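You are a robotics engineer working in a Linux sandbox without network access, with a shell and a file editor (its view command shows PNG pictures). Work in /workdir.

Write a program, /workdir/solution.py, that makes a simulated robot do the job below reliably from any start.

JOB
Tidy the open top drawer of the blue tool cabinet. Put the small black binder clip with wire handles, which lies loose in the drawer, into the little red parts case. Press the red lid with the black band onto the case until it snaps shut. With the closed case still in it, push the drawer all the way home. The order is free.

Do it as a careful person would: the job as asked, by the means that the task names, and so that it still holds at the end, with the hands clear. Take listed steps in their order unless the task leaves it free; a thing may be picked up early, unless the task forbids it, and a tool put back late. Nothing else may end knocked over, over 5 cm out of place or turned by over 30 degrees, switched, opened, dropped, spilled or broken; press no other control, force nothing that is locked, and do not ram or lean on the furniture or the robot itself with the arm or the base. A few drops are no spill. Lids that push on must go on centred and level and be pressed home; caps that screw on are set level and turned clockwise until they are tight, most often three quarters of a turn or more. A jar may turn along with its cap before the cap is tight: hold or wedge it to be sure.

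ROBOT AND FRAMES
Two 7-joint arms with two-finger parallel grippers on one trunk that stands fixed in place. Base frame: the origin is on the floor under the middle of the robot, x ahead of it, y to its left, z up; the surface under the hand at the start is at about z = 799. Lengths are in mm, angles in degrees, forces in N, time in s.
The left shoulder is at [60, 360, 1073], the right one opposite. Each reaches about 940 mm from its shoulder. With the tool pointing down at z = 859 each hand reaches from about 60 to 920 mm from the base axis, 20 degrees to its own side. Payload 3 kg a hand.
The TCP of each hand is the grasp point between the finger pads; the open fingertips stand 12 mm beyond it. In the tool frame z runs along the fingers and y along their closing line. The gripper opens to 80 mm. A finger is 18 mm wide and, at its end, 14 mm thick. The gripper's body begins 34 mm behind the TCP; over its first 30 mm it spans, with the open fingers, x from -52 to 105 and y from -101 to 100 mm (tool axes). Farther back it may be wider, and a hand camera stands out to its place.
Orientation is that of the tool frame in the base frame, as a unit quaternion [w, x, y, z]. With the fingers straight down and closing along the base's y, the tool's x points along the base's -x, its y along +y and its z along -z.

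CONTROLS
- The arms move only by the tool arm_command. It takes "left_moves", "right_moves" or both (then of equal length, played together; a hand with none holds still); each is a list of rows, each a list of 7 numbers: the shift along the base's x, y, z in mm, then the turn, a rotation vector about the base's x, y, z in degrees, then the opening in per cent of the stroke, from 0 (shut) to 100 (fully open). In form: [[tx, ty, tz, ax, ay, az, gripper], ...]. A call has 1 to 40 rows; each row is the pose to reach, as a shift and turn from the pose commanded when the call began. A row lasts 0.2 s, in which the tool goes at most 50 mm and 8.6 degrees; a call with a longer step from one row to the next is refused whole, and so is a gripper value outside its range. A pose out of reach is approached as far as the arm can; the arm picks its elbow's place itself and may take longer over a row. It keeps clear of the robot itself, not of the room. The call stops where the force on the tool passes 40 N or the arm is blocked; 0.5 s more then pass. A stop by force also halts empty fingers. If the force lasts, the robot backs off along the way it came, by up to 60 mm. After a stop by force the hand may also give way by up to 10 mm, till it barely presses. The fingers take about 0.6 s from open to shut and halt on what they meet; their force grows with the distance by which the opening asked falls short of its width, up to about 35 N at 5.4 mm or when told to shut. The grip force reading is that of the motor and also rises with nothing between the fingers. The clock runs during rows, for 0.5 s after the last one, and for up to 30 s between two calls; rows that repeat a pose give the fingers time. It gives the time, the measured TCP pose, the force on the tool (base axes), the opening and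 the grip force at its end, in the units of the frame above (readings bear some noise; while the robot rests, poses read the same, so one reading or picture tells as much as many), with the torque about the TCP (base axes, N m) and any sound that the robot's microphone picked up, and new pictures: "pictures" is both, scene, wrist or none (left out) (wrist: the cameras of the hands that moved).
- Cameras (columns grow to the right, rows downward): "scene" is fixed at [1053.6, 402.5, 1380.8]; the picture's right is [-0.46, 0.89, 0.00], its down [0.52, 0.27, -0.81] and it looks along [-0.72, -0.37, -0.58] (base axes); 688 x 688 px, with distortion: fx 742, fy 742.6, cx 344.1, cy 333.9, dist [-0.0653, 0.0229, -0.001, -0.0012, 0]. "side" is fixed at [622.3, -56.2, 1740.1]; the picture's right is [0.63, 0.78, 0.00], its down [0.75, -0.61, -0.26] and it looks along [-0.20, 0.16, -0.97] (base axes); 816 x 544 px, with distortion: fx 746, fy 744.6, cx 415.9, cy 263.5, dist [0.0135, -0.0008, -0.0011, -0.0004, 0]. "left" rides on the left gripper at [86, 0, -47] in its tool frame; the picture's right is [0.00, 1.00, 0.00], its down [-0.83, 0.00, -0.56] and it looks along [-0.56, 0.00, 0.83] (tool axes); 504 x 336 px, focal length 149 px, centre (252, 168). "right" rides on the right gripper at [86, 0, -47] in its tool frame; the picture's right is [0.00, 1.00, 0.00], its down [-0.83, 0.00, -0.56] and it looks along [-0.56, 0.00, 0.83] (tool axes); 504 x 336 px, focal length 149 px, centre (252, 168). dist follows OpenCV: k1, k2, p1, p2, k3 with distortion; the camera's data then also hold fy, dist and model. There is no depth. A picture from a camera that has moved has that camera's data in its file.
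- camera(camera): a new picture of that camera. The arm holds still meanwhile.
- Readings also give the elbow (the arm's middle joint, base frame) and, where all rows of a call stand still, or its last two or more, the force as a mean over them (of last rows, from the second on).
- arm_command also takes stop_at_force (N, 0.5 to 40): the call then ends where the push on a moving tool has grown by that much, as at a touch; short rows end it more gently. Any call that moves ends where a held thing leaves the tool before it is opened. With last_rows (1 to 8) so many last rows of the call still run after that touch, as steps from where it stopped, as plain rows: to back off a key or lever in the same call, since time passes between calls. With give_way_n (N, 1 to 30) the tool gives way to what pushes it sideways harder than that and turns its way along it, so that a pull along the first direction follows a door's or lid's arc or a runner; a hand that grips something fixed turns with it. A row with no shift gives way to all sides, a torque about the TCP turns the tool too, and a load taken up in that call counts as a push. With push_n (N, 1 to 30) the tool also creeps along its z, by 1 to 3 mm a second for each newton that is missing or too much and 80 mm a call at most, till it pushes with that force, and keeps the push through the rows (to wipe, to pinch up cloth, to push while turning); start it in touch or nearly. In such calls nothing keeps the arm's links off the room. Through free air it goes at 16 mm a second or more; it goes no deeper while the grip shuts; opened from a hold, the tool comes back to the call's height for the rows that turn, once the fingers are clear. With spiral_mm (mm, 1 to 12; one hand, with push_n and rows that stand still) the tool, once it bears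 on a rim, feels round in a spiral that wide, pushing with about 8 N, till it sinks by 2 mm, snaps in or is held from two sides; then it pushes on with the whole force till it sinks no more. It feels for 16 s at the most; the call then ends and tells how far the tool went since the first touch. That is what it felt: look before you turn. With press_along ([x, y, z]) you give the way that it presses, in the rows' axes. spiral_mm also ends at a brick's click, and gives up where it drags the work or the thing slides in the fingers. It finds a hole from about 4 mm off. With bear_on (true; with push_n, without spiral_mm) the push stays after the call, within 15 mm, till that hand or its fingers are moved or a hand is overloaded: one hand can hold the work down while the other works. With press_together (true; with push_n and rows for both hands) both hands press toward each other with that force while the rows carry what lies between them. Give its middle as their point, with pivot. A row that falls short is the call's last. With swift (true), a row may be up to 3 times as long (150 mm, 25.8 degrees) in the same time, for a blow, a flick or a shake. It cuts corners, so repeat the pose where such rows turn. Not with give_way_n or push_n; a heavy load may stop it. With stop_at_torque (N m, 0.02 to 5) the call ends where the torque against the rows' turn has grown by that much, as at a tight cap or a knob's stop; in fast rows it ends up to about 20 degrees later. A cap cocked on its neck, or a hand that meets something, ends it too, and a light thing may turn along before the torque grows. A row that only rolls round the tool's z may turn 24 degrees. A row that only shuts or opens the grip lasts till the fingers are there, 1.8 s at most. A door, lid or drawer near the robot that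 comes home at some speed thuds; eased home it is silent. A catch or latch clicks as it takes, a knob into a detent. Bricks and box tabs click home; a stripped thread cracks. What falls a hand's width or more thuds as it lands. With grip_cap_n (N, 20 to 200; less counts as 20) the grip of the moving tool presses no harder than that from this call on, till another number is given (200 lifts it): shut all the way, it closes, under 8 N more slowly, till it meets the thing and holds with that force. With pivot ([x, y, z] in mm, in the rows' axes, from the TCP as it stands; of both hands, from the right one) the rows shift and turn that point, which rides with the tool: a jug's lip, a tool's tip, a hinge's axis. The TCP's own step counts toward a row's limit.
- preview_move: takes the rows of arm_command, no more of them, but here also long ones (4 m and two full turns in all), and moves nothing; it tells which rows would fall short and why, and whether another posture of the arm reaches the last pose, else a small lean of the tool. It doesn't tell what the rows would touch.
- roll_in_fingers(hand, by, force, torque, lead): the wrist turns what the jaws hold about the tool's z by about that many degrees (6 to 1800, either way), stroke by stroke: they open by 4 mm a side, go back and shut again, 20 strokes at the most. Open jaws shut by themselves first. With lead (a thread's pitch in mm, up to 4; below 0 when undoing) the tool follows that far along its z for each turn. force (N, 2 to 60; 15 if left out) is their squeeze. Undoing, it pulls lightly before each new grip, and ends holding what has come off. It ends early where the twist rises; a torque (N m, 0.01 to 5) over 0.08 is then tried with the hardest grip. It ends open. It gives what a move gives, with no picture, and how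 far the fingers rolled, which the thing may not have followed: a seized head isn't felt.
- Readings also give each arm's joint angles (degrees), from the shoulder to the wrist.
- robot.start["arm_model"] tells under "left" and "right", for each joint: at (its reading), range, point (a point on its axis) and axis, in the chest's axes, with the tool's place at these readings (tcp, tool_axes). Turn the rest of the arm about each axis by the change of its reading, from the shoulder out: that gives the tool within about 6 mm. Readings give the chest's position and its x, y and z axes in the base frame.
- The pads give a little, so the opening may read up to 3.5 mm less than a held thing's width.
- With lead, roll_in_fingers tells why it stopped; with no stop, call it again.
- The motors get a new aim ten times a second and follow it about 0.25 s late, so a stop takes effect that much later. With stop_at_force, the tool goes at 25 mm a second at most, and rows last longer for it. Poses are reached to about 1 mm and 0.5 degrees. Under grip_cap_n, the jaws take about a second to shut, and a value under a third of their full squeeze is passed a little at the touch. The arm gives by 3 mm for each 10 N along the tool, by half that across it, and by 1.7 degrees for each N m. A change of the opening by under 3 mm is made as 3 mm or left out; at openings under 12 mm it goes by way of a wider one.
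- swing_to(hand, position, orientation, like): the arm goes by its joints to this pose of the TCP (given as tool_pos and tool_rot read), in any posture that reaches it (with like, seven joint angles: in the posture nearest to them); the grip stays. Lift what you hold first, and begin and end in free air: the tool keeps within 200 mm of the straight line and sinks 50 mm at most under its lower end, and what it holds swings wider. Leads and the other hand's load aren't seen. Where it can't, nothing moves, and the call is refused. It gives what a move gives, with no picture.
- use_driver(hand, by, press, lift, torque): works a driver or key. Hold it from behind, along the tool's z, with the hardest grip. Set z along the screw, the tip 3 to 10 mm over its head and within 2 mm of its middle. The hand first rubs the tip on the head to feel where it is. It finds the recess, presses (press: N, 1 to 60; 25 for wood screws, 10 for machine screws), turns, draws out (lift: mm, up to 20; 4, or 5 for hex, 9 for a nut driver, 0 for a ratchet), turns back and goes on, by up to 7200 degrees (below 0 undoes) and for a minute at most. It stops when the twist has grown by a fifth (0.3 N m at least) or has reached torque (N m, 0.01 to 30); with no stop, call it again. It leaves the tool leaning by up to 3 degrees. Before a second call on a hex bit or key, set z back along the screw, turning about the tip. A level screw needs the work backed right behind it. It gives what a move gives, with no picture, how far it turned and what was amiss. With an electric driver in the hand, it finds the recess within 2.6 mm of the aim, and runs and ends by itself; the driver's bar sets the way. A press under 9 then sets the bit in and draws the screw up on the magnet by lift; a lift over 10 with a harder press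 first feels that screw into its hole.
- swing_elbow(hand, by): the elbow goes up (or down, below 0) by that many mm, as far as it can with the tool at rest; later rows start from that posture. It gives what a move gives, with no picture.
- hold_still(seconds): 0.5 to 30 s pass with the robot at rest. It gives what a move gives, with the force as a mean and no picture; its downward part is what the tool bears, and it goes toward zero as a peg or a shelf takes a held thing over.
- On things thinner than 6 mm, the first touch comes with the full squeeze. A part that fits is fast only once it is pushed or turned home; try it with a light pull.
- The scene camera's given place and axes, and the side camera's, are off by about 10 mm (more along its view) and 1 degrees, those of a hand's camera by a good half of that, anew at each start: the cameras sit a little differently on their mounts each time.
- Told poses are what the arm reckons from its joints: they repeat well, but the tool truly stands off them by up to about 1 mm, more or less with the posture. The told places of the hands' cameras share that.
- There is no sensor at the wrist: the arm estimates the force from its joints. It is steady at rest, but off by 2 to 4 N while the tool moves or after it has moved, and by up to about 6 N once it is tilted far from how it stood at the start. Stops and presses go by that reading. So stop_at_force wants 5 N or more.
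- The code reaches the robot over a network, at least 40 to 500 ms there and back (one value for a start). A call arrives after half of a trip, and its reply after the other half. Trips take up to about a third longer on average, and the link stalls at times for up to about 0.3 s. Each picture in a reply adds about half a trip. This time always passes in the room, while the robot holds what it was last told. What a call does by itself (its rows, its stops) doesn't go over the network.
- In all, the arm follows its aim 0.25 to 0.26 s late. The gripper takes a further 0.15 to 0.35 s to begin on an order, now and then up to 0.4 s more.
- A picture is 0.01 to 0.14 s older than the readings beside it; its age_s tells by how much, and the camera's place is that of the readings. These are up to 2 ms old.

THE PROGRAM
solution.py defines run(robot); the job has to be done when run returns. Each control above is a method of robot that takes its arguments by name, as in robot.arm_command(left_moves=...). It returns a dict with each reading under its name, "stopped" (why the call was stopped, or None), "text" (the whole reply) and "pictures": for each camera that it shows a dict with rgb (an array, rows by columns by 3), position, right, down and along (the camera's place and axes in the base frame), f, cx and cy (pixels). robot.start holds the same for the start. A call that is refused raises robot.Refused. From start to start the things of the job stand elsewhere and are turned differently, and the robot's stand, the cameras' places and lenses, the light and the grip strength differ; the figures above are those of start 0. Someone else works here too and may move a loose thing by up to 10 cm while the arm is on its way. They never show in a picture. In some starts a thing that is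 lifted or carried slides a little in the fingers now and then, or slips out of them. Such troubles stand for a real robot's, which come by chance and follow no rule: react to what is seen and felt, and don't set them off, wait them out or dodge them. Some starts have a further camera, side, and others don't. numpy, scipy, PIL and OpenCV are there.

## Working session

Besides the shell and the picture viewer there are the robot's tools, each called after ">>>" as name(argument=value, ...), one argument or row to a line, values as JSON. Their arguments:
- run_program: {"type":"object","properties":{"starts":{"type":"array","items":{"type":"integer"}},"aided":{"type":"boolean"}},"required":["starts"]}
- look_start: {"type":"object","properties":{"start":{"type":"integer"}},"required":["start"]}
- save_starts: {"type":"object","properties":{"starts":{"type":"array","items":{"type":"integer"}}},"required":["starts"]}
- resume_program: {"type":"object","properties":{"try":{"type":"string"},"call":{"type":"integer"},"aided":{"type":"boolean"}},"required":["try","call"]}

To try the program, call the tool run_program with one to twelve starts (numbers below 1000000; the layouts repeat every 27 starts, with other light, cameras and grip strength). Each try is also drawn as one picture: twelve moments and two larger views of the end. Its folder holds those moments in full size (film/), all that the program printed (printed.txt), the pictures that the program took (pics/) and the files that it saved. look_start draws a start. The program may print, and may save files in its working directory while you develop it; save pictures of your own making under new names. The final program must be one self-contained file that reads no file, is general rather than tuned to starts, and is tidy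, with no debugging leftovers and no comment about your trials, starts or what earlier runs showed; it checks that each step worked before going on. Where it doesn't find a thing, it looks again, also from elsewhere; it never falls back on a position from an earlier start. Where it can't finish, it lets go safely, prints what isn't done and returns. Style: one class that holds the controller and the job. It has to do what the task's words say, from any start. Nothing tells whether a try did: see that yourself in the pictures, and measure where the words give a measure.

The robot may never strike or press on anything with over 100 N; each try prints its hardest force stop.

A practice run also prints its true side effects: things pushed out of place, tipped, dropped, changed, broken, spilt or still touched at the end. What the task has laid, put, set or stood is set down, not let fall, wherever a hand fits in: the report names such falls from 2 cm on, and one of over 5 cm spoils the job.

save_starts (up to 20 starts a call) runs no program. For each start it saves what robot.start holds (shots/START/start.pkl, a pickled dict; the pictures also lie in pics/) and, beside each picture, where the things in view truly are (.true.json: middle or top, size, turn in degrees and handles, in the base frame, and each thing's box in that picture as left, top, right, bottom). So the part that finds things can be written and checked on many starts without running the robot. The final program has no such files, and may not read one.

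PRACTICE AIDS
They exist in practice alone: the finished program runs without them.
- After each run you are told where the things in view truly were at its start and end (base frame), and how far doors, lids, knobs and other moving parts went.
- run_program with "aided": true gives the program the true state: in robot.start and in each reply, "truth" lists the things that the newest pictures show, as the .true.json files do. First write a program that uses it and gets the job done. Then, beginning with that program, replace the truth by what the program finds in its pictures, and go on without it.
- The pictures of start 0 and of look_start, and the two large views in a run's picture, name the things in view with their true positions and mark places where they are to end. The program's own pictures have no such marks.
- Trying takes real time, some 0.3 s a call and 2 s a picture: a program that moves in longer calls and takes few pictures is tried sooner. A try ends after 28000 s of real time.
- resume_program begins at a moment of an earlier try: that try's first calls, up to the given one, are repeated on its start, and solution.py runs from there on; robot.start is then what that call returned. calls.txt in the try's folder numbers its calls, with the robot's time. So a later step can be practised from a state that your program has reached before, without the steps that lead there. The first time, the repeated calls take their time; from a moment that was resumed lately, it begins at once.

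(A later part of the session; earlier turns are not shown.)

>>> run_program(
  starts=[81000,1103,1108,109,82,2707],
  aided=true,
)

```text
start 81000: the program ran to its end; ended at 288 s after 166 calls; force stops 0; side effects: none; picture: runs/058_start81000/film.png
truly, at the start (base frame, mm): binder clip middle [525.0, 198.0, 807.0], turned -166.0 degrees; red fuse case middle [736.0, 120.0, 819.0], turned -170.0 degrees; top tool cabinet drawer middle [531.0, 105.0, 841.0], slid to 330.0 (shut 0.0, open 375.0); lab oven heat dial middle [558.0, -148.0, 1032.0], turned to 0.0 degrees (shut 0.0, open 270.0); lab oven door middle [681.0, -49.0, 1315.0], turned to 0.0 degrees (shut 0.0, open 110.0); fuse case lid middle [445.0, -21.0, 806.0], turned 45.0 degrees
truly, at the end (base frame, mm): red fuse case middle [971.0, -115.0, 819.0], turned -171.0 degrees; top tool cabinet drawer middle [764.0, -128.0, 841.0], slid to 0.0 (shut 0.0, open 375.0); lab oven heat dial middle [558.0, -148.0, 1032.0], turned to 0.0 degrees (shut 0.0, open 270.0); second tool cabinet drawer middle [764.0, -128.0, 694.0], slid to 0.0 (shut 0.0, open 375.0); fuse case lid middle [971.0, -115.0, 846.0], turned 10.0 degrees; lab oven door middle [681.0, -49.0, 1315.0], turned to 0.0 degrees (shut 0.0, open 110.0); third tool cabinet drawer middle [764.0, -128.0, 547.0], slid to 0.0 (shut 0.0, open 375.0)
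truly, parts that move: top tool cabinet drawer slides from 0 (shut) to 375 (open) mm: 330 at the start, 0 to 371.3 on the way, 0 at the end; lab oven heat dial turns from 0 (shut) to 270 (open) degrees: 0 at the start, 0 to 0 on the way, 0 at the end; lab oven door turns from 0 (shut) to 110 (open) degrees: 0 at the start, 0 to 0 on the way, 0 at the end; second tool cabinet drawer slides from 0 (shut) to 375 (open) mm: 0 at the start, 0 to 0 on the way, 0 at the end; third tool cabinet drawer slides from 0 (shut) to 375 (open) mm: 0 at the start, 0 to 0 on the way, 0 at the end
The job is done. | setbacks 0 leant 0 cpu 39 s

start 1103: the program ran to its end; ended at 328 s after 182 calls; force stops 0; side effects: none; picture: runs/058_start1103/film.png
truly, at the start (base frame, mm): binder clip middle [364.0, 29.0, 807.0], turned -165.0 degrees; red fuse case middle [578.0, 169.0, 819.0], turned 63.0 degrees; top tool cabinet drawer middle [401.0, 50.0, 841.0], slid to 330.0 (shut 0.0, open 375.0); lab oven heat dial middle [599.0, -110.0, 1032.0], turned to -0.0 degrees (shut 0.0, open 270.0); lab oven door middle [616.0, 47.0, 1315.0], turned to 0.0 degrees (shut 0.0, open 110.0); fuse case lid middle [430.0, -100.0, 806.0], turned 90.0 degrees
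truly, at the end (base frame, mm): red fuse case middle [898.0, 168.0, 819.0], turned 53.0 degrees; top tool cabinet drawer middle [731.0, 50.0, 841.0], slid to -0.0 (shut 0.0, open 375.0); lab oven heat dial middle [599.0, -110.0, 1032.0], turned to -0.0 degrees (shut 0.0, open 270.0); second tool cabinet drawer middle [731.0, 50.0, 694.0], slid to 0.0 (shut 0.0, open 375.0); lab oven door middle [616.0, 47.0, 1315.0], turned to 0.0 degrees (shut 0.0, open 110.0); third tool cabinet drawer middle [731.0, 50.0, 547.0], slid to 0.0 (shut 0.0, open 375.0); fuse case lid middle [898.0, 168.0, 846.0], turned 53.0 degrees
truly, parts that move: top tool cabinet drawer slides from 0 (shut) to 375 (open) mm: 330 at the start, -0 to 370.2 on the way, -0 at the end; lab oven heat dial turns from 0 (shut) to 270 (open) degrees: -0 at the start, -0 to -0 on the way, -0 at the end; lab oven door turns from 0 (shut) to 110 (open) degrees: 0 at the start, 0 to 0 on the way, 0 at the end; second tool cabinet drawer slides from 0 (shut) to 375 (open) mm: 0 at the start, 0 to 0 on the way, 0 at the end; third tool cabinet drawer slides from 0 (shut) to 375 (open) mm: 0 at the start, 0 to 0 on the way, 0 at the end
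The job is done. | setbacks 1 leant 0 cpu 41 s

start 1108: the program ran to its end; ended at 486 s after 247 calls; force stops 0; side effects: none; picture: runs/058_start1108/film.png
truly, at the start (base frame, mm): binder clip middle [626.0, 161.0, 807.0], turned 132.0 degrees; red fuse case middle [537.0, -120.0, 819.0], turned -138.0 degrees; top tool cabinet drawer middle [531.0, 35.0, 841.0], slid to 330.0 (shut 0.0, open 375.0); lab oven heat dial middle [558.0, -218.0, 1032.0], turned to -0.0 degrees (shut 0.0, open 270.0); fuse case lid middle [445.0, -92.0, 806.0], turned 45.0 degrees; lab oven door middle [681.0, -120.0, 1315.0], turned to 0.0 degrees (shut 0.0, open 110.0)
truly, at the end (base frame, mm): top tool cabinet drawer middle [764.0, -199.0, 841.0], slid to 0.0 (shut 0.0, open 375.0); lab oven heat dial middle [558.0, -218.0, 1032.0], turned to -0.0 degrees (shut 0.0, open 270.0); second tool cabinet drawer middle [764.0, -199.0, 694.0], slid to 0.0 (shut 0.0, open 375.0); fuse case lid middle [765.0, -350.0, 846.0], turned 61.0 degrees; lab oven door middle [681.0, -120.0, 1315.0], turned to 0.0 degrees (shut 0.0, open 110.0); third tool cabinet drawer middle [764.0, -199.0, 547.0], slid to 0.0 (shut 0.0, open 375.0)
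truly, parts that move: top tool cabinet drawer slides from 0 (shut) to 375 (open) mm: 330 at the start, -0 to 330 on the way, 0 at the end; lab oven heat dial turns from 0 (shut) to 270 (open) degrees: -0 at the start, -0 to -0 on the way, -0 at the end; lab oven door turns from 0 (shut) to 110 (open) degrees: 0 at the start, 0 to 0 on the way, 0 at the end; second tool cabinet drawer slides from 0 (shut) to 375 (open) mm: 0 at the start, 0 to 0 on the way, 0 at the end; third tool cabinet drawer slides from 0 (shut) to 375 (open) mm: 0 at the start, 0 to 0 on the way, 0 at the end
The job is done. | setbacks 1 leant 0 cpu 55 s

start 109: the program ran to its end; ended at 401 s after 220 calls; force stops 0; side effects: none; picture: runs/058_start109/film.png
truly, at the start (base frame, mm): binder clip middle [627.0, 161.0, 807.0], turned 132.0 degrees; red fuse case middle [537.0, -120.0, 819.0], turned -138.0 degrees; top tool cabinet drawer middle [531.0, 35.0, 841.0], slid to 330.0 (shut 0.0, open 375.0); lab oven heat dial middle [558.0, -219.0, 1032.0], turned to -0.0 degrees (shut 0.0, open 270.0); lab oven door middle [681.0, -120.0, 1315.0], turned to 0.0 degrees (shut 0.0, open 110.0); fuse case lid middle [445.0, -92.0, 806.0], turned 45.0 degrees
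truly, at the end (base frame, mm): red fuse case middle [774.0, -356.0, 819.0], turned -121.0 degrees; top tool cabinet drawer middle [764.0, -199.0, 841.0], slid to 0.0 (shut 0.0, open 375.0); lab oven heat dial middle [558.0, -219.0, 1032.0], turned to -0.0 degrees (shut 0.0, open 270.0); second tool cabinet drawer middle [764.0, -199.0, 694.0], slid to 0.0 (shut 0.0, open 375.0); fuse case lid middle [774.0, -356.0, 846.0], turned -121.0 degrees; lab oven door middle [681.0, -120.0, 1315.0], turned to 0.0 degrees (shut 0.0, open 110.0); third tool cabinet drawer middle [764.0, -199.0, 547.0], slid to 0.0 (shut 0.0, open 375.0)
truly, parts that move: top tool cabinet drawer slides from 0 (shut) to 375 (open) mm: 330 at the start, -0 to 330 on the way, 0 at the end; lab oven heat dial turns from 0 (shut) to 270 (open) degrees: -0 at the start, -0 to -0 on the way, -0 at the end; lab oven door turns from 0 (shut) to 110 (open) degrees: 0 at the start, 0 to 0 on the way, 0 at the end; second tool cabinet drawer slides from 0 (shut) to 375 (open) mm: 0 at the start, 0 to 0 on the way, 0 at the end; third tool cabinet drawer slides from 0 (shut) to 375 (open) mm: 0 at the start, 0 to 0 on the way, 0 at the end
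The job is done. | setbacks 0 leant 0 cpu 47 s

start 82: the program ran to its end; ended at 477 s after 301 calls; force stops 0; side effects: none; picture: runs/058_start82/film.png
truly, at the start (base frame, mm): binder clip middle [626.0, 161.0, 807.0], turned 132.0 degrees; red fuse case middle [537.0, -120.0, 819.0], turned -138.0 degrees; top tool cabinet drawer middle [531.0, 35.0, 841.0], slid to 330.0 (shut 0.0, open 375.0); lab oven heat dial middle [558.0, -218.0, 1032.0], turned to -0.0 degrees (shut 0.0, open 270.0); lab oven door middle [681.0, -120.0, 1315.0], turned to 0.0 degrees (shut 0.0, open 110.0); fuse case lid middle [445.0, -92.0, 806.0], turned 45.0 degrees
truly, at the end (base frame, mm): red fuse case middle [772.0, -356.0, 819.0], turned -137.0 degrees; top tool cabinet drawer middle [764.0, -199.0, 841.0], slid to 0.0 (shut 0.0, open 375.0); lab oven heat dial middle [558.0, -218.0, 1032.0], turned to -0.0 degrees (shut 0.0, open 270.0); second tool cabinet drawer middle [764.0, -199.0, 694.0], slid to 0.0 (shut 0.0, open 375.0); fuse case lid middle [772.0, -356.0, 846.0], turned 43.0 degrees; lab oven door middle [681.0, -120.0, 1315.0], turned to 0.0 degrees (shut 0.0, open 110.0); third tool cabinet drawer middle [764.0, -199.0, 547.0], slid to 0.0 (shut 0.0, open 375.0)
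truly, parts that move: top tool cabinet drawer slides from 0 (shut) to 375 (open) mm: 330 at the start, -0 to 370.9 on the way, 0 at the end; lab oven heat dial turns from 0 (shut) to 270 (open) degrees: -0 at the start, -0 to -0 on the way, -0 at the end; lab oven door turns from 0 (shut) to 110 (open) degrees: 0 at the start, 0 to 0 on the way, 0 at the end; second tool cabinet drawer slides from 0 (shut) to 375 (open) mm: 0 at the start, 0 to 0 on the way, 0 at the end; third tool cabinet drawer slides from 0 (shut) to 375 (open) mm: 0 at the start, 0 to 0 on the way, 0 at the end
The job is done. | setbacks 1 leant 0 cpu 58 s

start 2707: the program ran to its end; ended at 316 s after 183 calls; force stops 0; side effects: none; picture: runs/058_start2707/film.png
truly, at the start (base frame, mm): binder clip middle [368.0, 100.0, 807.0], turned 89.0 degrees; red fuse case middle [544.0, 211.0, 819.0], turned 105.0 degrees; top tool cabinet drawer middle [602.0, -35.0, 841.0], slid to 330.0 (shut 0.0, open 375.0); lab oven heat dial middle [855.0, -8.0, 1032.0], turned to -0.0 degrees (shut 0.0, open 270.0); fuse case lid middle [728.0, -120.0, 806.0], turned 135.0 degrees; lab oven door middle [756.0, 115.0, 1315.0], turned to 0.0 degrees (shut 0.0, open 110.0)
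truly, at the end (base frame, mm): binder clip middle [775.0, 456.0, 811.0], turned 17.0 degrees; red fuse case middle [780.0, 445.0, 819.0], turned 105.0 degrees; top tool cabinet drawer middle [835.0, 199.0, 841.0], slid to -0.0 (shut 0.0, open 375.0); lab oven heat dial middle [855.0, -8.0, 1032.0], turned to -0.0 degrees (shut 0.0, open 270.0); second tool cabinet drawer middle [835.0, 199.0, 694.0], slid to 0.0 (shut 0.0, open 375.0); lab oven door middle [756.0, 115.0, 1315.0], turned to 0.0 degrees (shut 0.0, open 110.0); fuse case lid middle [780.0, 445.0, 846.0], turned -75.0 degrees; third tool cabinet drawer middle [835.0, 199.0, 547.0], slid to 0.0 (shut 0.0, open 375.0)
truly, parts that move: top tool cabinet drawer slides from 0 (shut) to 375 (open) mm: 330 at the start, -0 to 369.9 on the way, -0 at the end; lab oven heat dial turns from 0 (shut) to 270 (open) degrees: -0 at the start, -0 to -0 on the way, -0 at the end; lab oven door turns from 0 (shut) to 110 (open) degrees: 0 at the start, 0 to 0 on the way, 0 at the end; second tool cabinet drawer slides from 0 (shut) to 375 (open) mm: 0 at the start, 0 to 0 on the way, 0 at the end; third tool cabinet drawer slides from 0 (shut) to 375 (open) mm: 0 at the start, 0 to 0 on the way, 0 at the end
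The job is done. | setbacks 1 leant 0 cpu 37 s
```

```bash
cd /workdir; cp final_052.py solution.py; grep -H "HALTED\|Setback\|leant\|blocked\|Traceback" runs/058_*/log.txt | cut -c6-170; python3 t78.py 2.0 058
```

```text
058_start1103/log.txt:Setback: the case does not lie where it was expected
058_start1108/log.txt:Setback: the case is no longer where it was
058_start2707/log.txt:Setback: what the right hand held has slipped out
058_start81000/log.txt:[60 t=112] HALTED right [ 286.5 -640.3 1130.    -4.9    0.     0. ] [-156.   92.  151.  158.  -32.  111.   63.]
058_start82/log.txt:Setback: what the left hand held has slipped out
058_start109 |dial |0.0 | 2 r [-110  0  0] oven handle 1.8 F3
058_start1103 |dial |0.0 | 125 r [ 6 -61 -6] rail 2.0 F1 | 126 r [ 0  0 -28] rail 2.0 F2 | 128 r [ 0 0 28] rail 1.1 F1 | 129 r [-93 37 23] rail 1.4 F3
058_start1108 |dial |0.0 | 2 r [-110  0  0] oven handle -5.8 F3
6 least room percentiles [-5.8 -2.3  1.3  2.8  6.9]
```

```bash
cd /workdir; cp dev/core.py final_058.py; cp dev/core.py solution.py; sed -n 468,525p solution.py
```

```text
        arm = self.arms[hand]
        if abs(goal - arm.pose).max() > 0.3:
            room = self.hand_room(self.between([arm.pose, goal]), arm.opening, load=arm.load).min()
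            self.move(hand, goal, np.clip(room, 15, 20 if arm.load is not None else 40))

    def arm_would_touch(self, hand, stops):
        """Whether the arm, from the posture that it has now, would meet something on the way through the stops."""
        pose, joints = self.arms[hand].pose, self.joints(hand)
        track = (self.follow(hand, joints, self.between([pose, *stops]))
                 or self.follow(hand, joints, self.between([pose, stops[0]])) or [joints])
        return self.arm_room(hand, track).min() < min(self.arm_room(hand, [joints])[0] - 2, 0)

    def travel(self, hand, stops, onward=()):
        """Pass through planned stops. Tells whether the hand got there.

        The arm picks its own posture, so the way ahead is checked anew before each leg.
        """
        legs = self.between([self.arms[hand].pose, *stops], *self.LEG)
        for passed, goal in enumerate(legs):
            if self.arm_would_touch(hand, [*legs[passed:], *onward]):
                return False
            self.advance(hand, goal)
        return True

    def set_grip(self, hand, opening, **limits):
        arm = self.arms[hand]
        if arm.opening != opening:
            arm.opening = opening
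            self.slide(hand, arm.pose, rest=2, **limits)

    def park(self, hand):
        """Take the hand out of the way, to its own side of the robot, and leave its elbow high."""
        side = self.SIDE[hand]
        if self.arms[hand].parked:
            return
        for (x, y, z), turn in product(self.PARKING, (0, -60, 60)):
            goal = np.array([x, side * y, z, side * 30 - 20 + turn, 0, 0], float)
            stops = self.route(hand, goal, self.arms[hand].opening)
            if stops is not None and self.travel(hand, stops):
                if abs(self.joints(hand)[2]) > 20:
                    self.note(self.robot.swing_elbow(hand=hand, by=200))
                self.arms[hand].parked = True
                return
        raise RuntimeError(f"no clear way to park the {hand} hand")

    def arrive(self, plan):
        """Bring the plan's hand to its hover pose, with the other hand out of the way. Tells whether it got there."""
        self.park(self.OTHER[plan.hand])
        if self.arms[plan.hand].load is None:
            self.arms[plan.hand].opening = plan.opening
        return self.travel(plan.hand, plan.stops, plan.course)

    def approach(self, plan):
        if not self.arrive(plan):
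            raise RuntimeError(f"the {plan.hand} arm has no room to go on in this posture")

    # ------------------------------------------------------------------ pictures
```

View /workdir/viz/case_055_0.png

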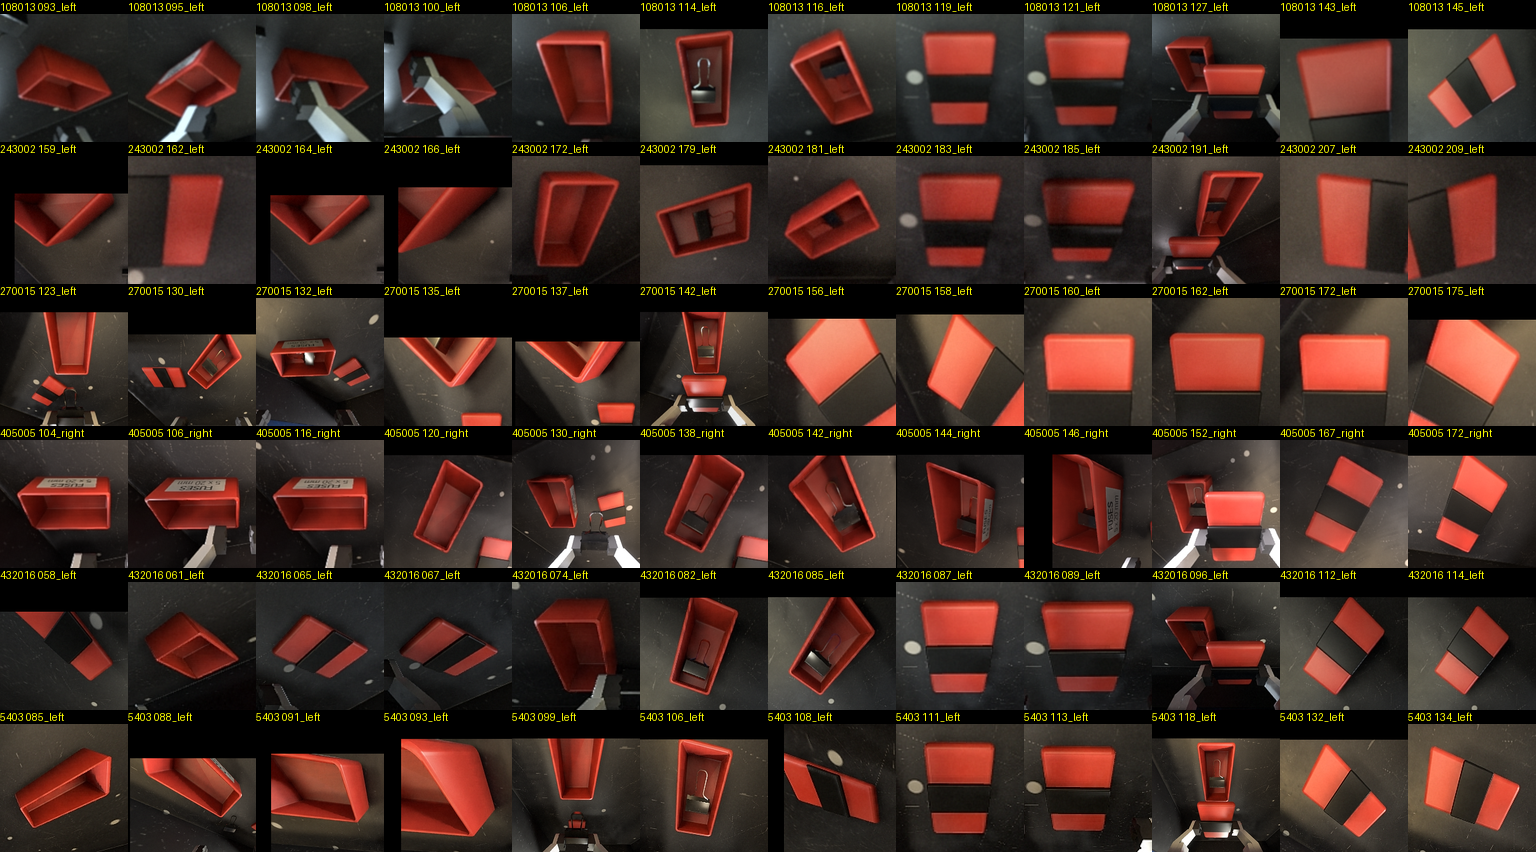

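View /workdir/viz/case_055_1.png

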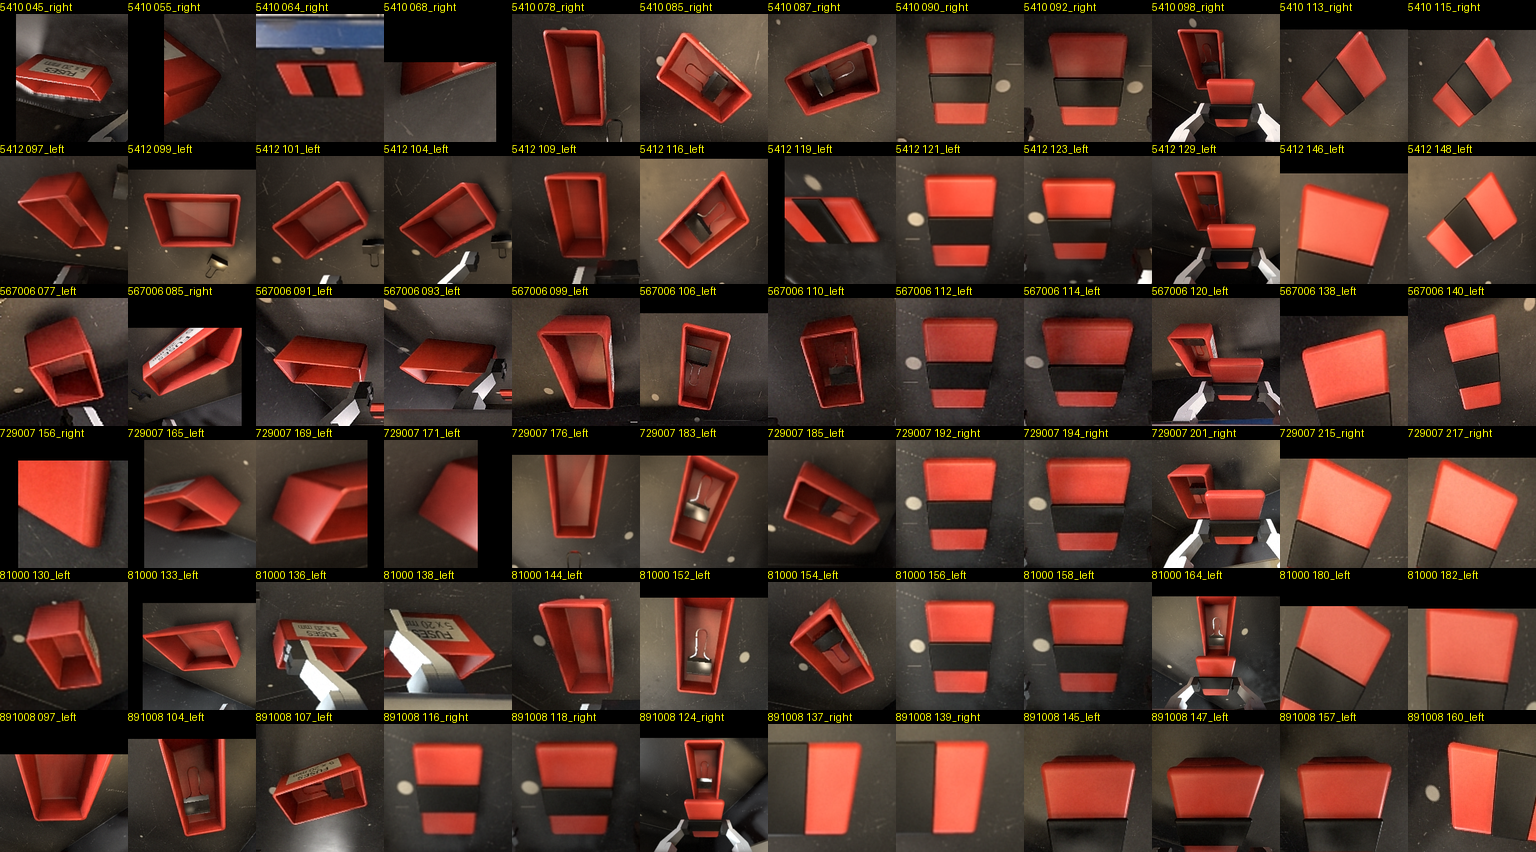

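>>> run_program(
  starts=[33318,33319,33320,33322,33325,33327,33329,33332,33333,33338,33341,33344],
  aided=false,
)

```text
start 33318: the program ran to its end; ended at 348 s after 199 calls; force stops 0; side effects: none; picture: runs/059_start33318/film.png
truly, at the start (base frame, mm): binder clip middle [525.0, 198.0, 807.0], turned -166.0 degrees; red fuse case middle [736.0, 120.0, 819.0], turned -170.0 degrees; top tool cabinet drawer middle [531.0, 105.0, 841.0], slid to 330.0 (shut 0.0, open 375.0); lab oven heat dial middle [558.0, -148.0, 1032.0], turned to -0.0 degrees (shut 0.0, open 270.0); fuse case lid middle [445.0, -21.0, 806.0], turned 45.0 degrees; lab oven door middle [681.0, -49.0, 1315.0], turned to 0.0 degrees (shut 0.0, open 110.0)
truly, at the end (base frame, mm): red fuse case middle [981.0, -124.0, 819.0], turned -170.0 degrees; top tool cabinet drawer middle [764.0, -128.0, 841.0], slid to -0.0 (shut 0.0, open 375.0); lab oven heat dial middle [558.0, -148.0, 1032.0], turned to -0.0 degrees (shut 0.0, open 270.0); second tool cabinet drawer middle [764.0, -128.0, 694.0], slid to 0.0 (shut 0.0, open 375.0); lab oven door middle [681.0, -49.0, 1315.0], turned to 0.0 degrees (shut 0.0, open 110.0); fuse case lid middle [981.0, -124.0, 846.0], turned 10.0 degrees; third tool cabinet drawer middle [764.0, -128.0, 547.0], slid to 0.0 (shut 0.0, open 375.0)
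truly, parts that move: top tool cabinet drawer slides from 0 (shut) to 375 (open) mm: 330 at the start, -0 to 369.7 on the way, -0 at the end; lab oven heat dial turns from 0 (shut) to 270 (open) degrees: -0 at the start, -0 to -0 on the way, -0 at the end; lab oven door turns from 0 (shut) to 110 (open) degrees: 0 at the start, 0 to 0 on the way, 0 at the end; second tool cabinet drawer slides from 0 (shut) to 375 (open) mm: 0 at the start, 0 to 0 on the way, 0 at the end; third tool cabinet drawer slides from 0 (shut) to 375 (open) mm: 0 at the start, 0 to 0 on the way, 0 at the end
Setback: the clip is no longer where it was
The job is done.

start 33319: the program ran to its end; ended at 356 s after 215 calls; force stops 0; side effects: none; picture: runs/059_start33319/film.png
truly, at the start (base frame, mm): binder clip middle [626.0, 161.0, 807.0], turned 132.0 degrees; red fuse case middle [537.0, -120.0, 819.0], turned -138.0 degrees; top tool cabinet drawer middle [531.0, 35.0, 841.0], slid to 330.0 (shut 0.0, open 375.0); lab oven heat dial middle [558.0, -218.0, 1032.0], turned to 0.0 degrees (shut 0.0, open 270.0); lab oven door middle [681.0, -120.0, 1315.0], turned to 0.0 degrees (shut 0.0, open 110.0); fuse case lid middle [445.0, -92.0, 806.0], turned 45.0 degrees
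truly, at the end (base frame, mm): top tool cabinet drawer middle [764.0, -199.0, 841.0], slid to 0.0 (shut 0.0, open 375.0); lab oven heat dial middle [558.0, -218.0, 1032.0], turned to 0.0 degrees (shut 0.0, open 270.0); second tool cabinet drawer middle [764.0, -199.0, 694.0], slid to 0.0 (shut 0.0, open 375.0); fuse case lid middle [766.0, -348.0, 846.0], turned 34.0 degrees; lab oven door middle [681.0, -120.0, 1315.0], turned to 0.0 degrees (shut 0.0, open 110.0); third tool cabinet drawer middle [764.0, -199.0, 547.0], slid to 0.0 (shut 0.0, open 375.0)
truly, parts that move: top tool cabinet drawer slides from 0 (shut) to 375 (open) mm: 330 at the start, -0 to 330.1 on the way, 0 at the end; lab oven heat dial turns from 0 (shut) to 270 (open) degrees: 0 at the start, 0 to 0 on the way, 0 at the end; lab oven door turns from 0 (shut) to 110 (open) degrees: 0 at the start, 0 to 0 on the way, 0 at the end; second tool cabinet drawer slides from 0 (shut) to 375 (open) mm: 0 at the start, 0 to 0 on the way, 0 at the end; third tool cabinet drawer slides from 0 (shut) to 375 (open) mm: 0 at the start, 0 to 0 on the way, 0 at the end
The job is done.

start 33320: the program ran to its end; ended at 1337 s after 638 calls; force stops 0; side effects: none; picture: runs/059_start33320/film.png
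truly, at the start (base frame, mm): binder clip middle [448.0, -38.0, 807.0], turned -41.0 degrees; red fuse case middle [605.0, 55.0, 819.0], turned 124.0 degrees; top tool cabinet drawer middle [451.0, -100.0, 841.0], slid to 330.0 (shut 0.0, open 375.0); lab oven heat dial middle [649.0, -260.0, 1032.0], turned to 0.0 degrees (shut 0.0, open 270.0); lab oven door middle [666.0, -103.0, 1315.0], turned to 0.0 degrees (shut 0.0, open 110.0); fuse case lid middle [480.0, -250.0, 806.0], turned 90.0 degrees
truly, at the end (base frame, mm): binder clip middle [943.0, 48.0, 805.0], turned 33.0 degrees; red fuse case middle [939.0, 54.0, 819.0], turned 123.0 degrees; top tool cabinet drawer middle [781.0, -100.0, 841.0], slid to 0.0 (shut 0.0, open 375.0); lab oven heat dial middle [649.0, -260.0, 1032.0], turned to 0.0 degrees (shut 0.0, open 270.0); second tool cabinet drawer middle [781.0, -100.0, 694.0], slid to 0.0 (shut 0.0, open 375.0); fuse case lid middle [939.0, 54.0, 846.0], turned 124.0 degrees; lab oven door middle [666.0, -103.0, 1315.0], turned to 0.0 degrees (shut 0.0, open 110.0); third tool cabinet drawer middle [781.0, -100.0, 547.0], slid to 0.0 (shut 0.0, open 375.0)
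truly, parts that move: top tool cabinet drawer slides from 0 (shut) to 375 (open) mm: 330 at the start, 0 to 371 on the way, 0 at the end; lab oven heat dial turns from 0 (shut) to 270 (open) degrees: 0 at the start, 0 to 0 on the way, 0 at the end; lab oven door turns from 0 (shut) to 110 (open) degrees: 0 at the start, 0 to 0 on the way, 0 at the end; second tool cabinet drawer slides from 0 (shut) to 375 (open) mm: 0 at the start, 0 to 0 on the way, 0 at the end; third tool cabinet drawer slides from 0 (shut) to 375 (open) mm: 0 at the start, 0 to 0 on the way, 0 at the end
Setback: the clip has slipped out of the fingers
Setback: the clip is no longer where it was
Setback: the clip was not gripped properly
Setback: what the left hand held has slipped out
Setback: the clip is no longer where it was
Setback: what the left hand held has slipped out
The job is done.

start 33322: the program ran to its end; ended at 278 s after 158 calls; force stops 0; side effects: none; picture: runs/059_start33322/film.png
truly, at the start (base frame, mm): binder clip middle [367.0, 166.0, 807.0], turned 21.0 degrees; red fuse case middle [536.0, -74.0, 819.0], turned -10.0 degrees; top tool cabinet drawer middle [401.0, 50.0, 841.0], slid to 330.0 (shut 0.0, open 375.0); lab oven heat dial middle [599.0, -110.0, 1032.0], turned to -0.0 degrees (shut 0.0, open 270.0); lab oven door middle [616.0, 47.0, 1315.0], turned to 0.0 degrees (shut 0.0, open 110.0); fuse case lid middle [430.0, -100.0, 806.0], turned 90.0 degrees
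truly, at the end (base frame, mm): binder clip middle [864.0, -72.0, 811.0], turned -100.0 degrees; red fuse case middle [867.0, -74.0, 819.0], turned -9.0 degrees; top tool cabinet drawer middle [731.0, 50.0, 841.0], slid to 0.0 (shut 0.0, open 375.0); lab oven heat dial middle [599.0, -110.0, 1032.0], turned to -0.0 degrees (shut 0.0, open 270.0); second tool cabinet drawer middle [731.0, 50.0, 694.0], slid to 0.0 (shut 0.0, open 375.0); fuse case lid middle [867.0, -74.0, 846.0], turned -10.0 degrees; lab oven door middle [616.0, 47.0, 1315.0], turned to 0.0 degrees (shut 0.0, open 110.0); third tool cabinet drawer middle [731.0, 50.0, 547.0], slid to 0.0 (shut 0.0, open 375.0)
truly, parts that move: top tool cabinet drawer slides from 0 (shut) to 375 (open) mm: 330 at the start, 0 to 370.9 on the way, 0 at the end; lab oven heat dial turns from 0 (shut) to 270 (open) degrees: -0 at the start, -0 to -0 on the way, -0 at the end; lab oven door turns from 0 (shut) to 110 (open) degrees: 0 at the start, 0 to 0 on the way, 0 at the end; second tool cabinet drawer slides from 0 (shut) to 375 (open) mm: 0 at the start, 0 to 0 on the way, 0 at the end; third tool cabinet drawer slides from 0 (shut) to 375 (open) mm: 0 at the start, 0 to 0 on the way, 0 at the end
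The job is done.

start 33325: the program ran to its end; ended at 680 s after 319 calls; force stops 0; side effects: none; picture: runs/059_start33325/film.png
truly, at the start (base frame, mm): binder clip middle [368.0, 100.0, 807.0], turned 89.0 degrees; red fuse case middle [544.0, 211.0, 819.0], turned 105.0 degrees; top tool cabinet drawer middle [602.0, -35.0, 841.0], slid to 330.0 (shut 0.0, open 375.0); lab oven heat dial middle [855.0, -8.0, 1032.0], turned to -0.0 degrees (shut 0.0, open 270.0); lab oven door middle [756.0, 115.0, 1315.0], turned to 0.0 degrees (shut 0.0, open 110.0); fuse case lid middle [728.0, -120.0, 806.0], turned 135.0 degrees
truly, at the end (base frame, mm): binder clip middle [776.0, 465.0, 811.0], turned 25.0 degrees; red fuse case middle [774.0, 469.0, 819.0], turned 113.0 degrees; top tool cabinet drawer middle [835.0, 199.0, 841.0], slid to 0.0 (shut 0.0, open 375.0); lab oven heat dial middle [855.0, -8.0, 1032.0], turned to -0.0 degrees (shut 0.0, open 270.0); second tool cabinet drawer middle [835.0, 199.0, 694.0], slid to 0.0 (shut 0.0, open 375.0); lab oven door middle [756.0, 115.0, 1315.0], turned to 0.0 degrees (shut 0.0, open 110.0); third tool cabinet drawer middle [835.0, 199.0, 547.0], slid to 0.0 (shut 0.0, open 375.0); fuse case lid middle [774.0, 469.0, 846.0], turned 114.0 degrees
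truly, parts that move: top tool cabinet drawer slides from 0 (shut) to 375 (open) mm: 330 at the start, -0 to 368.7 on the way, 0 at the end; lab oven heat dial turns from 0 (shut) to 270 (open) degrees: -0 at the start, -0 to -0 on the way, -0 at the end; lab oven door turns from 0 (shut) to 110 (open) degrees: 0 at the start, 0 to 0 on the way, 0 at the end; second tool cabinet drawer slides from 0 (shut) to 375 (open) mm: 0 at the start, 0 to 0 on the way, 0 at the end; third tool cabinet drawer slides from 0 (shut) to 375 (open) mm: 0 at the start, 0 to 0 on the way, 0 at the end
Setback: the case cannot be reached with the clip in hand
Setback: the clip is no longer where it was
The job is done.

start 33327: the program ran to its end; ended at 269 s after 168 calls; force stops 0; side effects: none; picture: runs/059_start33327/film.png
truly, at the start (base frame, mm): binder clip middle [716.0, 92.0, 807.0], turned 170.0 degrees; red fuse case middle [665.0, 291.0, 819.0], turned -84.0 degrees; top tool cabinet drawer middle [531.0, 105.0, 841.0], slid to 330.0 (shut 0.0, open 375.0); lab oven heat dial middle [558.0, -148.0, 1032.0], turned to -0.0 degrees (shut 0.0, open 270.0); lab oven door middle [681.0, -49.0, 1315.0], turned to 0.0 degrees (shut 0.0, open 110.0); fuse case lid middle [445.0, -21.0, 806.0], turned 45.0 degrees
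truly, at the end (base frame, mm): red fuse case middle [910.0, 47.0, 819.0], turned -84.0 degrees; top tool cabinet drawer middle [764.0, -128.0, 841.0], slid to 0.0 (shut 0.0, open 375.0); fuse case lid middle [910.0, 47.0, 846.0], turned 96.0 degrees; lab oven heat dial middle [558.0, -148.0, 1032.0], turned to -0.0 degrees (shut 0.0, open 270.0); second tool cabinet drawer middle [764.0, -128.0, 694.0], slid to 0.0 (shut 0.0, open 375.0); lab oven door middle [681.0, -49.0, 1315.0], turned to 0.0 degrees (shut 0.0, open 110.0); third tool cabinet drawer middle [764.0, -128.0, 547.0], slid to 0.0 (shut 0.0, open 375.0)
truly, parts that move: top tool cabinet drawer slides from 0 (shut) to 375 (open) mm: 330 at the start, -0 to 330 on the way, 0 at the end; lab oven heat dial turns from 0 (shut) to 270 (open) degrees: -0 at the start, -0 to -0 on the way, -0 at the end; lab oven door turns from 0 (shut) to 110 (open) degrees: 0 at the start, 0 to 0 on the way, 0 at the end; second tool cabinet drawer slides from 0 (shut) to 375 (open) mm: 0 at the start, 0 to 0 on the way, 0 at the end; third tool cabinet drawer slides from 0 (shut) to 375 (open) mm: 0 at the start, 0 to 0 on the way, 0 at the end
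Setback: what the left hand held has slipped out
The job is done.

start 33329: the program ran to its end; ended at 213 s after 113 calls; force stops 0; side effects: none; picture: runs/059_start33329/film.png
truly, at the start (base frame, mm): binder clip middle [806.0, 110.0, 807.0], turned 128.0 degrees; red fuse case middle [686.0, 35.0, 819.0], turned -48.0 degrees; top tool cabinet drawer middle [602.0, 35.0, 841.0], slid to 330.0 (shut 0.0, open 375.0); lab oven heat dial middle [629.0, -219.0, 1032.0], turned to -0.0 degrees (shut 0.0, open 270.0); fuse case lid middle [516.0, -92.0, 806.0], turned 45.0 degrees; lab oven door middle [752.0, -120.0, 1315.0], turned to 0.0 degrees (shut 0.0, open 110.0)
truly, at the end (base frame, mm): red fuse case middle [931.0, -202.0, 819.0], turned -48.0 degrees; top tool cabinet drawer middle [835.0, -199.0, 841.0], slid to 0.0 (shut 0.0, open 375.0); lab oven heat dial middle [629.0, -219.0, 1032.0], turned to -0.0 degrees (shut 0.0, open 270.0); fuse case lid middle [931.0, -202.0, 846.0], turned 132.0 degrees; second tool cabinet drawer middle [835.0, -199.0, 694.0], slid to 0.0 (shut 0.0, open 375.0); lab oven door middle [752.0, -120.0, 1315.0], turned to 0.0 degrees (shut 0.0, open 110.0); third tool cabinet drawer middle [835.0, -199.0, 547.0], slid to 0.0 (shut 0.0, open 375.0)
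truly, parts that move: top tool cabinet drawer slides from 0 (shut) to 375 (open) mm: 330 at the start, -0 to 330 on the way, 0 at the end; lab oven heat dial turns from 0 (shut) to 270 (open) degrees: -0 at the start, -0 to -0 on the way, -0 at the end; lab oven door turns from 0 (shut) to 110 (open) degrees: 0 at the start, 0 to 0 on the way, 0 at the end; second tool cabinet drawer slides from 0 (shut) to 375 (open) mm: 0 at the start, 0 to 0 on the way, 0 at the end; third tool cabinet drawer slides from 0 (shut) to 375 (open) mm: 0 at the start, 0 to 0 on the way, 0 at the end
The job is done.

start 33332: the program ran to its end; ended at 241 s after 133 calls; force stops 0; side effects: none; picture: runs/059_start33332/film.png
truly, at the start (base frame, mm): binder clip middle [805.0, 58.0, 807.0], turned -69.0 degrees; red fuse case middle [671.0, 35.0, 819.0], turned 10.0 degrees; top tool cabinet drawer middle [602.0, 35.0, 841.0], slid to 330.0 (shut 0.0, open 375.0); lab oven heat dial middle [629.0, -218.0, 1032.0], turned to -0.0 degrees (shut 0.0, open 270.0); fuse case lid middle [516.0, -92.0, 806.0], turned 45.0 degrees; lab oven door middle [752.0, -120.0, 1315.0], turned to 0.0 degrees (shut 0.0, open 110.0)
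truly, at the end (base frame, mm): red fuse case middle [909.0, -203.0, 819.0], turned 9.0 degrees; top tool cabinet drawer middle [835.0, -199.0, 841.0], slid to -0.0 (shut 0.0, open 375.0); lab oven heat dial middle [629.0, -218.0, 1032.0], turned to -0.0 degrees (shut 0.0, open 270.0); fuse case lid middle [909.0, -203.0, 846.0], turned 10.0 degrees; second tool cabinet drawer middle [835.0, -199.0, 694.0], slid to 0.0 (shut 0.0, open 375.0); lab oven door middle [752.0, -120.0, 1315.0], turned to 0.0 degrees (shut 0.0, open 110.0); third tool cabinet drawer middle [835.0, -199.0, 547.0], slid to 0.0 (shut 0.0, open 375.0)
truly, parts that move: top tool cabinet drawer slides from 0 (shut) to 375 (open) mm: 330 at the start, -0 to 330 on the way, -0 at the end; lab oven heat dial turns from 0 (shut) to 270 (open) degrees: -0 at the start, -0 to -0 on the way, -0 at the end; lab oven door turns from 0 (shut) to 110 (open) degrees: 0 at the start, 0 to 0 on the way, 0 at the end; second tool cabinet drawer slides from 0 (shut) to 375 (open) mm: 0 at the start, 0 to 0 on the way, 0 at the end; third tool cabinet drawer slides from 0 (shut) to 375 (open) mm: 0 at the start, 0 to 0 on the way, 0 at the end
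The job is done.

start 33333: the program ran to its end; ended at 292 s after 184 calls; force stops 0; side effects: none; picture: runs/059_start33333/film.png
truly, at the start (base frame, mm): binder clip middle [759.0, 157.0, 807.0], turned -100.0 degrees; red fuse case middle [442.0, 74.0, 819.0], turned 88.0 degrees; top tool cabinet drawer middle [496.0, 70.0, 841.0], slid to 330.0 (shut 0.0, open 375.0); lab oven heat dial middle [523.0, -183.0, 1032.0], turned to -0.0 degrees (shut 0.0, open 270.0); lab oven door middle [646.0, -85.0, 1315.0], turned to 0.0 degrees (shut 0.0, open 110.0); fuse case lid middle [410.0, -57.0, 806.0], turned 45.0 degrees
truly, at the end (base frame, mm): red fuse case middle [689.0, -175.0, 819.0], turned 88.0 degrees; top tool cabinet drawer middle [729.0, -163.0, 841.0], slid to 0.0 (shut 0.0, open 375.0); lab oven heat dial middle [523.0, -183.0, 1032.0], turned to -0.0 degrees (shut 0.0, open 270.0); fuse case lid middle [689.0, -175.0, 846.0], turned 88.0 degrees; second tool cabinet drawer middle [729.0, -163.0, 694.0], slid to 0.0 (shut 0.0, open 375.0); lab oven door middle [646.0, -85.0, 1315.0], turned to 0.0 degrees (shut 0.0, open 110.0); third tool cabinet drawer middle [729.0, -163.0, 547.0], slid to 0.0 (shut 0.0, open 375.0)
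truly, parts that move: top tool cabinet drawer slides from 0 (shut) to 375 (open) mm: 330 at the start, 0 to 371.7 on the way, 0 at the end; lab oven heat dial turns from 0 (shut) to 270 (open) degrees: -0 at the start, -0 to -0 on the way, -0 at the end; lab oven door turns from 0 (shut) to 110 (open) degrees: 0 at the start, 0 to 0 on the way, 0 at the end; second tool cabinet drawer slides from 0 (shut) to 375 (open) mm: 0 at the start, 0 to 0 on the way, 0 at the end; third tool cabinet drawer slides from 0 (shut) to 375 (open) mm: 0 at the start, 0 to 0 on the way, 0 at the end
The job is done.

start 33338: the program ran to its end; ended at 385 s after 244 calls; force stops 0; side effects: none; picture: runs/059_start33338/film.png
truly, at the start (base frame, mm): binder clip middle [416.0, 79.0, 807.0], turned 80.0 degrees; red fuse case middle [425.0, 233.0, 819.0], turned -137.0 degrees; top tool cabinet drawer middle [451.0, 0.0, 841.0], slid to 330.0 (shut 0.0, open 375.0); lab oven heat dial middle [649.0, -160.0, 1032.0], turned to -0.0 degrees (shut 0.0, open 270.0); lab oven door middle [666.0, -3.0, 1315.0], turned to 0.0 degrees (shut 0.0, open 110.0); fuse case lid middle [480.0, -150.0, 806.0], turned 90.0 degrees
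truly, at the end (base frame, mm): red fuse case middle [762.0, 233.0, 819.0], turned -152.0 degrees; top tool cabinet drawer middle [781.0, 0.0, 841.0], slid to 0.0 (shut 0.0, open 375.0); lab oven heat dial middle [649.0, -160.0, 1032.0], turned to -0.0 degrees (shut 0.0, open 270.0); second tool cabinet drawer middle [781.0, 0.0, 694.0], slid to 0.0 (shut 0.0, open 375.0); fuse case lid middle [762.0, 233.0, 846.0], turned -152.0 degrees; lab oven door middle [666.0, -3.0, 1315.0], turned to 0.0 degrees (shut 0.0, open 110.0); third tool cabinet drawer middle [781.0, 0.0, 547.0], slid to 0.0 (shut 0.0, open 375.0)
truly, parts that move: top tool cabinet drawer slides from 0 (shut) to 375 (open) mm: 330 at the start, -0 to 330 on the way, 0 at the end; lab oven heat dial turns from 0 (shut) to 270 (open) degrees: -0 at the start, -0 to -0 on the way, -0 at the end; lab oven door turns from 0 (shut) to 110 (open) degrees: 0 at the start, 0 to 0 on the way, 0 at the end; second tool cabinet drawer slides from 0 (shut) to 375 (open) mm: 0 at the start, 0 to 0 on the way, 0 at the end; third tool cabinet drawer slides from 0 (shut) to 375 (open) mm: 0 at the start, 0 to 0 on the way, 0 at the end
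Setback: what the left hand held has slipped out
The job is done.

start 33341: the program ran to its end; ended at 288 s after 167 calls; force stops 0; side effects: none; picture: runs/059_start33341/film.png
truly, at the start (base frame, mm): binder clip middle [364.0, 29.0, 807.0], turned -165.0 degrees; red fuse case middle [578.0, 169.0, 819.0], turned 63.0 degrees; top tool cabinet drawer middle [401.0, 50.0, 841.0], slid to 330.0 (shut 0.0, open 375.0); lab oven heat dial middle [599.0, -110.0, 1032.0], turned to -0.0 degrees (shut 0.0, open 270.0); lab oven door middle [616.0, 47.0, 1315.0], turned to 0.0 degrees (shut 0.0, open 110.0); fuse case lid middle [430.0, -100.0, 806.0], turned 90.0 degrees
truly, at the end (base frame, mm): red fuse case middle [903.0, 168.0, 819.0], turned 42.0 degrees; top tool cabinet drawer middle [731.0, 50.0, 841.0], slid to 0.0 (shut 0.0, open 375.0); lab oven heat dial middle [599.0, -110.0, 1032.0], turned to -0.0 degrees (shut 0.0, open 270.0); second tool cabinet drawer middle [731.0, 50.0, 694.0], slid to 0.0 (shut 0.0, open 375.0); lab oven door middle [616.0, 47.0, 1315.0], turned to 0.0 degrees (shut 0.0, open 110.0); fuse case lid middle [903.0, 168.0, 846.0], turned -138.0 degrees; third tool cabinet drawer middle [731.0, 50.0, 547.0], slid to 0.0 (shut 0.0, open 375.0)
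truly, parts that move: top tool cabinet drawer slides from 0 (shut) to 375 (open) mm: 330 at the start, 0 to 370 on the way, 0 at the end; lab oven heat dial turns from 0 (shut) to 270 (open) degrees: -0 at the start, -0 to -0 on the way, -0 at the end; lab oven door turns from 0 (shut) to 110 (open) degrees: 0 at the start, 0 to 0 on the way, 0 at the end; second tool cabinet drawer slides from 0 (shut) to 375 (open) mm: 0 at the start, 0 to 0 on the way, 0 at the end; third tool cabinet drawer slides from 0 (shut) to 375 (open) mm: 0 at the start, 0 to 0 on the way, 0 at the end
The job is done.

start 33344: the program ran to its end; ended at 251 s after 137 calls; force stops 0; side effects: none; picture: runs/059_start33344/film.png
truly, at the start (base frame, mm): binder clip middle [435.0, 208.0, 807.0], turned 91.0 degrees; red fuse case middle [413.0, -10.0, 819.0], turned 41.0 degrees; top tool cabinet drawer middle [401.0, -50.0, 841.0], slid to 330.0 (shut 0.0, open 375.0); lab oven heat dial middle [599.0, -210.0, 1032.0], turned to -0.0 degrees (shut 0.0, open 270.0); lab oven door middle [616.0, -53.0, 1315.0], turned to 0.0 degrees (shut 0.0, open 110.0); fuse case lid middle [430.0, -200.0, 806.0], turned 90.0 degrees
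truly, at the end (base frame, mm): red fuse case middle [740.0, -5.0, 819.0], turned 41.0 degrees; top tool cabinet drawer middle [731.0, -50.0, 841.0], slid to -0.0 (shut 0.0, open 375.0); lab oven heat dial middle [599.0, -210.0, 1032.0], turned to -0.0 degrees (shut 0.0, open 270.0); fuse case lid middle [740.0, -5.0, 846.0], turned 41.0 degrees; second tool cabinet drawer middle [731.0, -50.0, 694.0], slid to 0.0 (shut 0.0, open 375.0); lab oven door middle [616.0, -53.0, 1315.0], turned to 0.0 degrees (shut 0.0, open 110.0); third tool cabinet drawer middle [731.0, -50.0, 547.0], slid to 0.0 (shut 0.0, open 375.0)
truly, parts that move: top tool cabinet drawer slides from 0 (shut) to 375 (open) mm: 330 at the start, 0 to 330 on the way, -0 at the end; lab oven heat dial turns from 0 (shut) to 270 (open) degrees: -0 at the start, -0 to -0 on the way, -0 at the end; lab oven door turns from 0 (shut) to 110 (open) degrees: 0 at the start, 0 to 0 on the way, 0 at the end; second tool cabinet drawer slides from 0 (shut) to 375 (open) mm: 0 at the start, 0 to 0 on the way, 0 at the end; third tool cabinet drawer slides from 0 (shut) to 375 (open) mm: 0 at the start, 0 to 0 on the way, 0 at the end
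The job is done.
```

```bash
cd /workdir; python3 t83.py 059
```

```text
(no output)
```

```bash
cd /workdir; cmp solution.py final_058.py && echo "solution = final_058"; ls viz/case_059*; ls runs/059_start33320/pics | grep -c png;  ls runs/059_start33320/pics | grep png | tail -25 | tr '\n' ' '
```

```text
solution = final_058
viz/case_059_0.png
viz/case_059_1.png
155
600_left.png 603_left.png 605_left.png 607_left.png 615_left.png 618_left.png 619_scene.png 620_left.png 621_side.png 623_left.png 626_left.png 636_right.png 638_right.png 640_right.png 645_right.png 651_right.png 656_right.png 659_right.png 661_right.png 667_right.png 680_right.png 682_right.png 686_scene.png 687_right.png 688_side.png 
```

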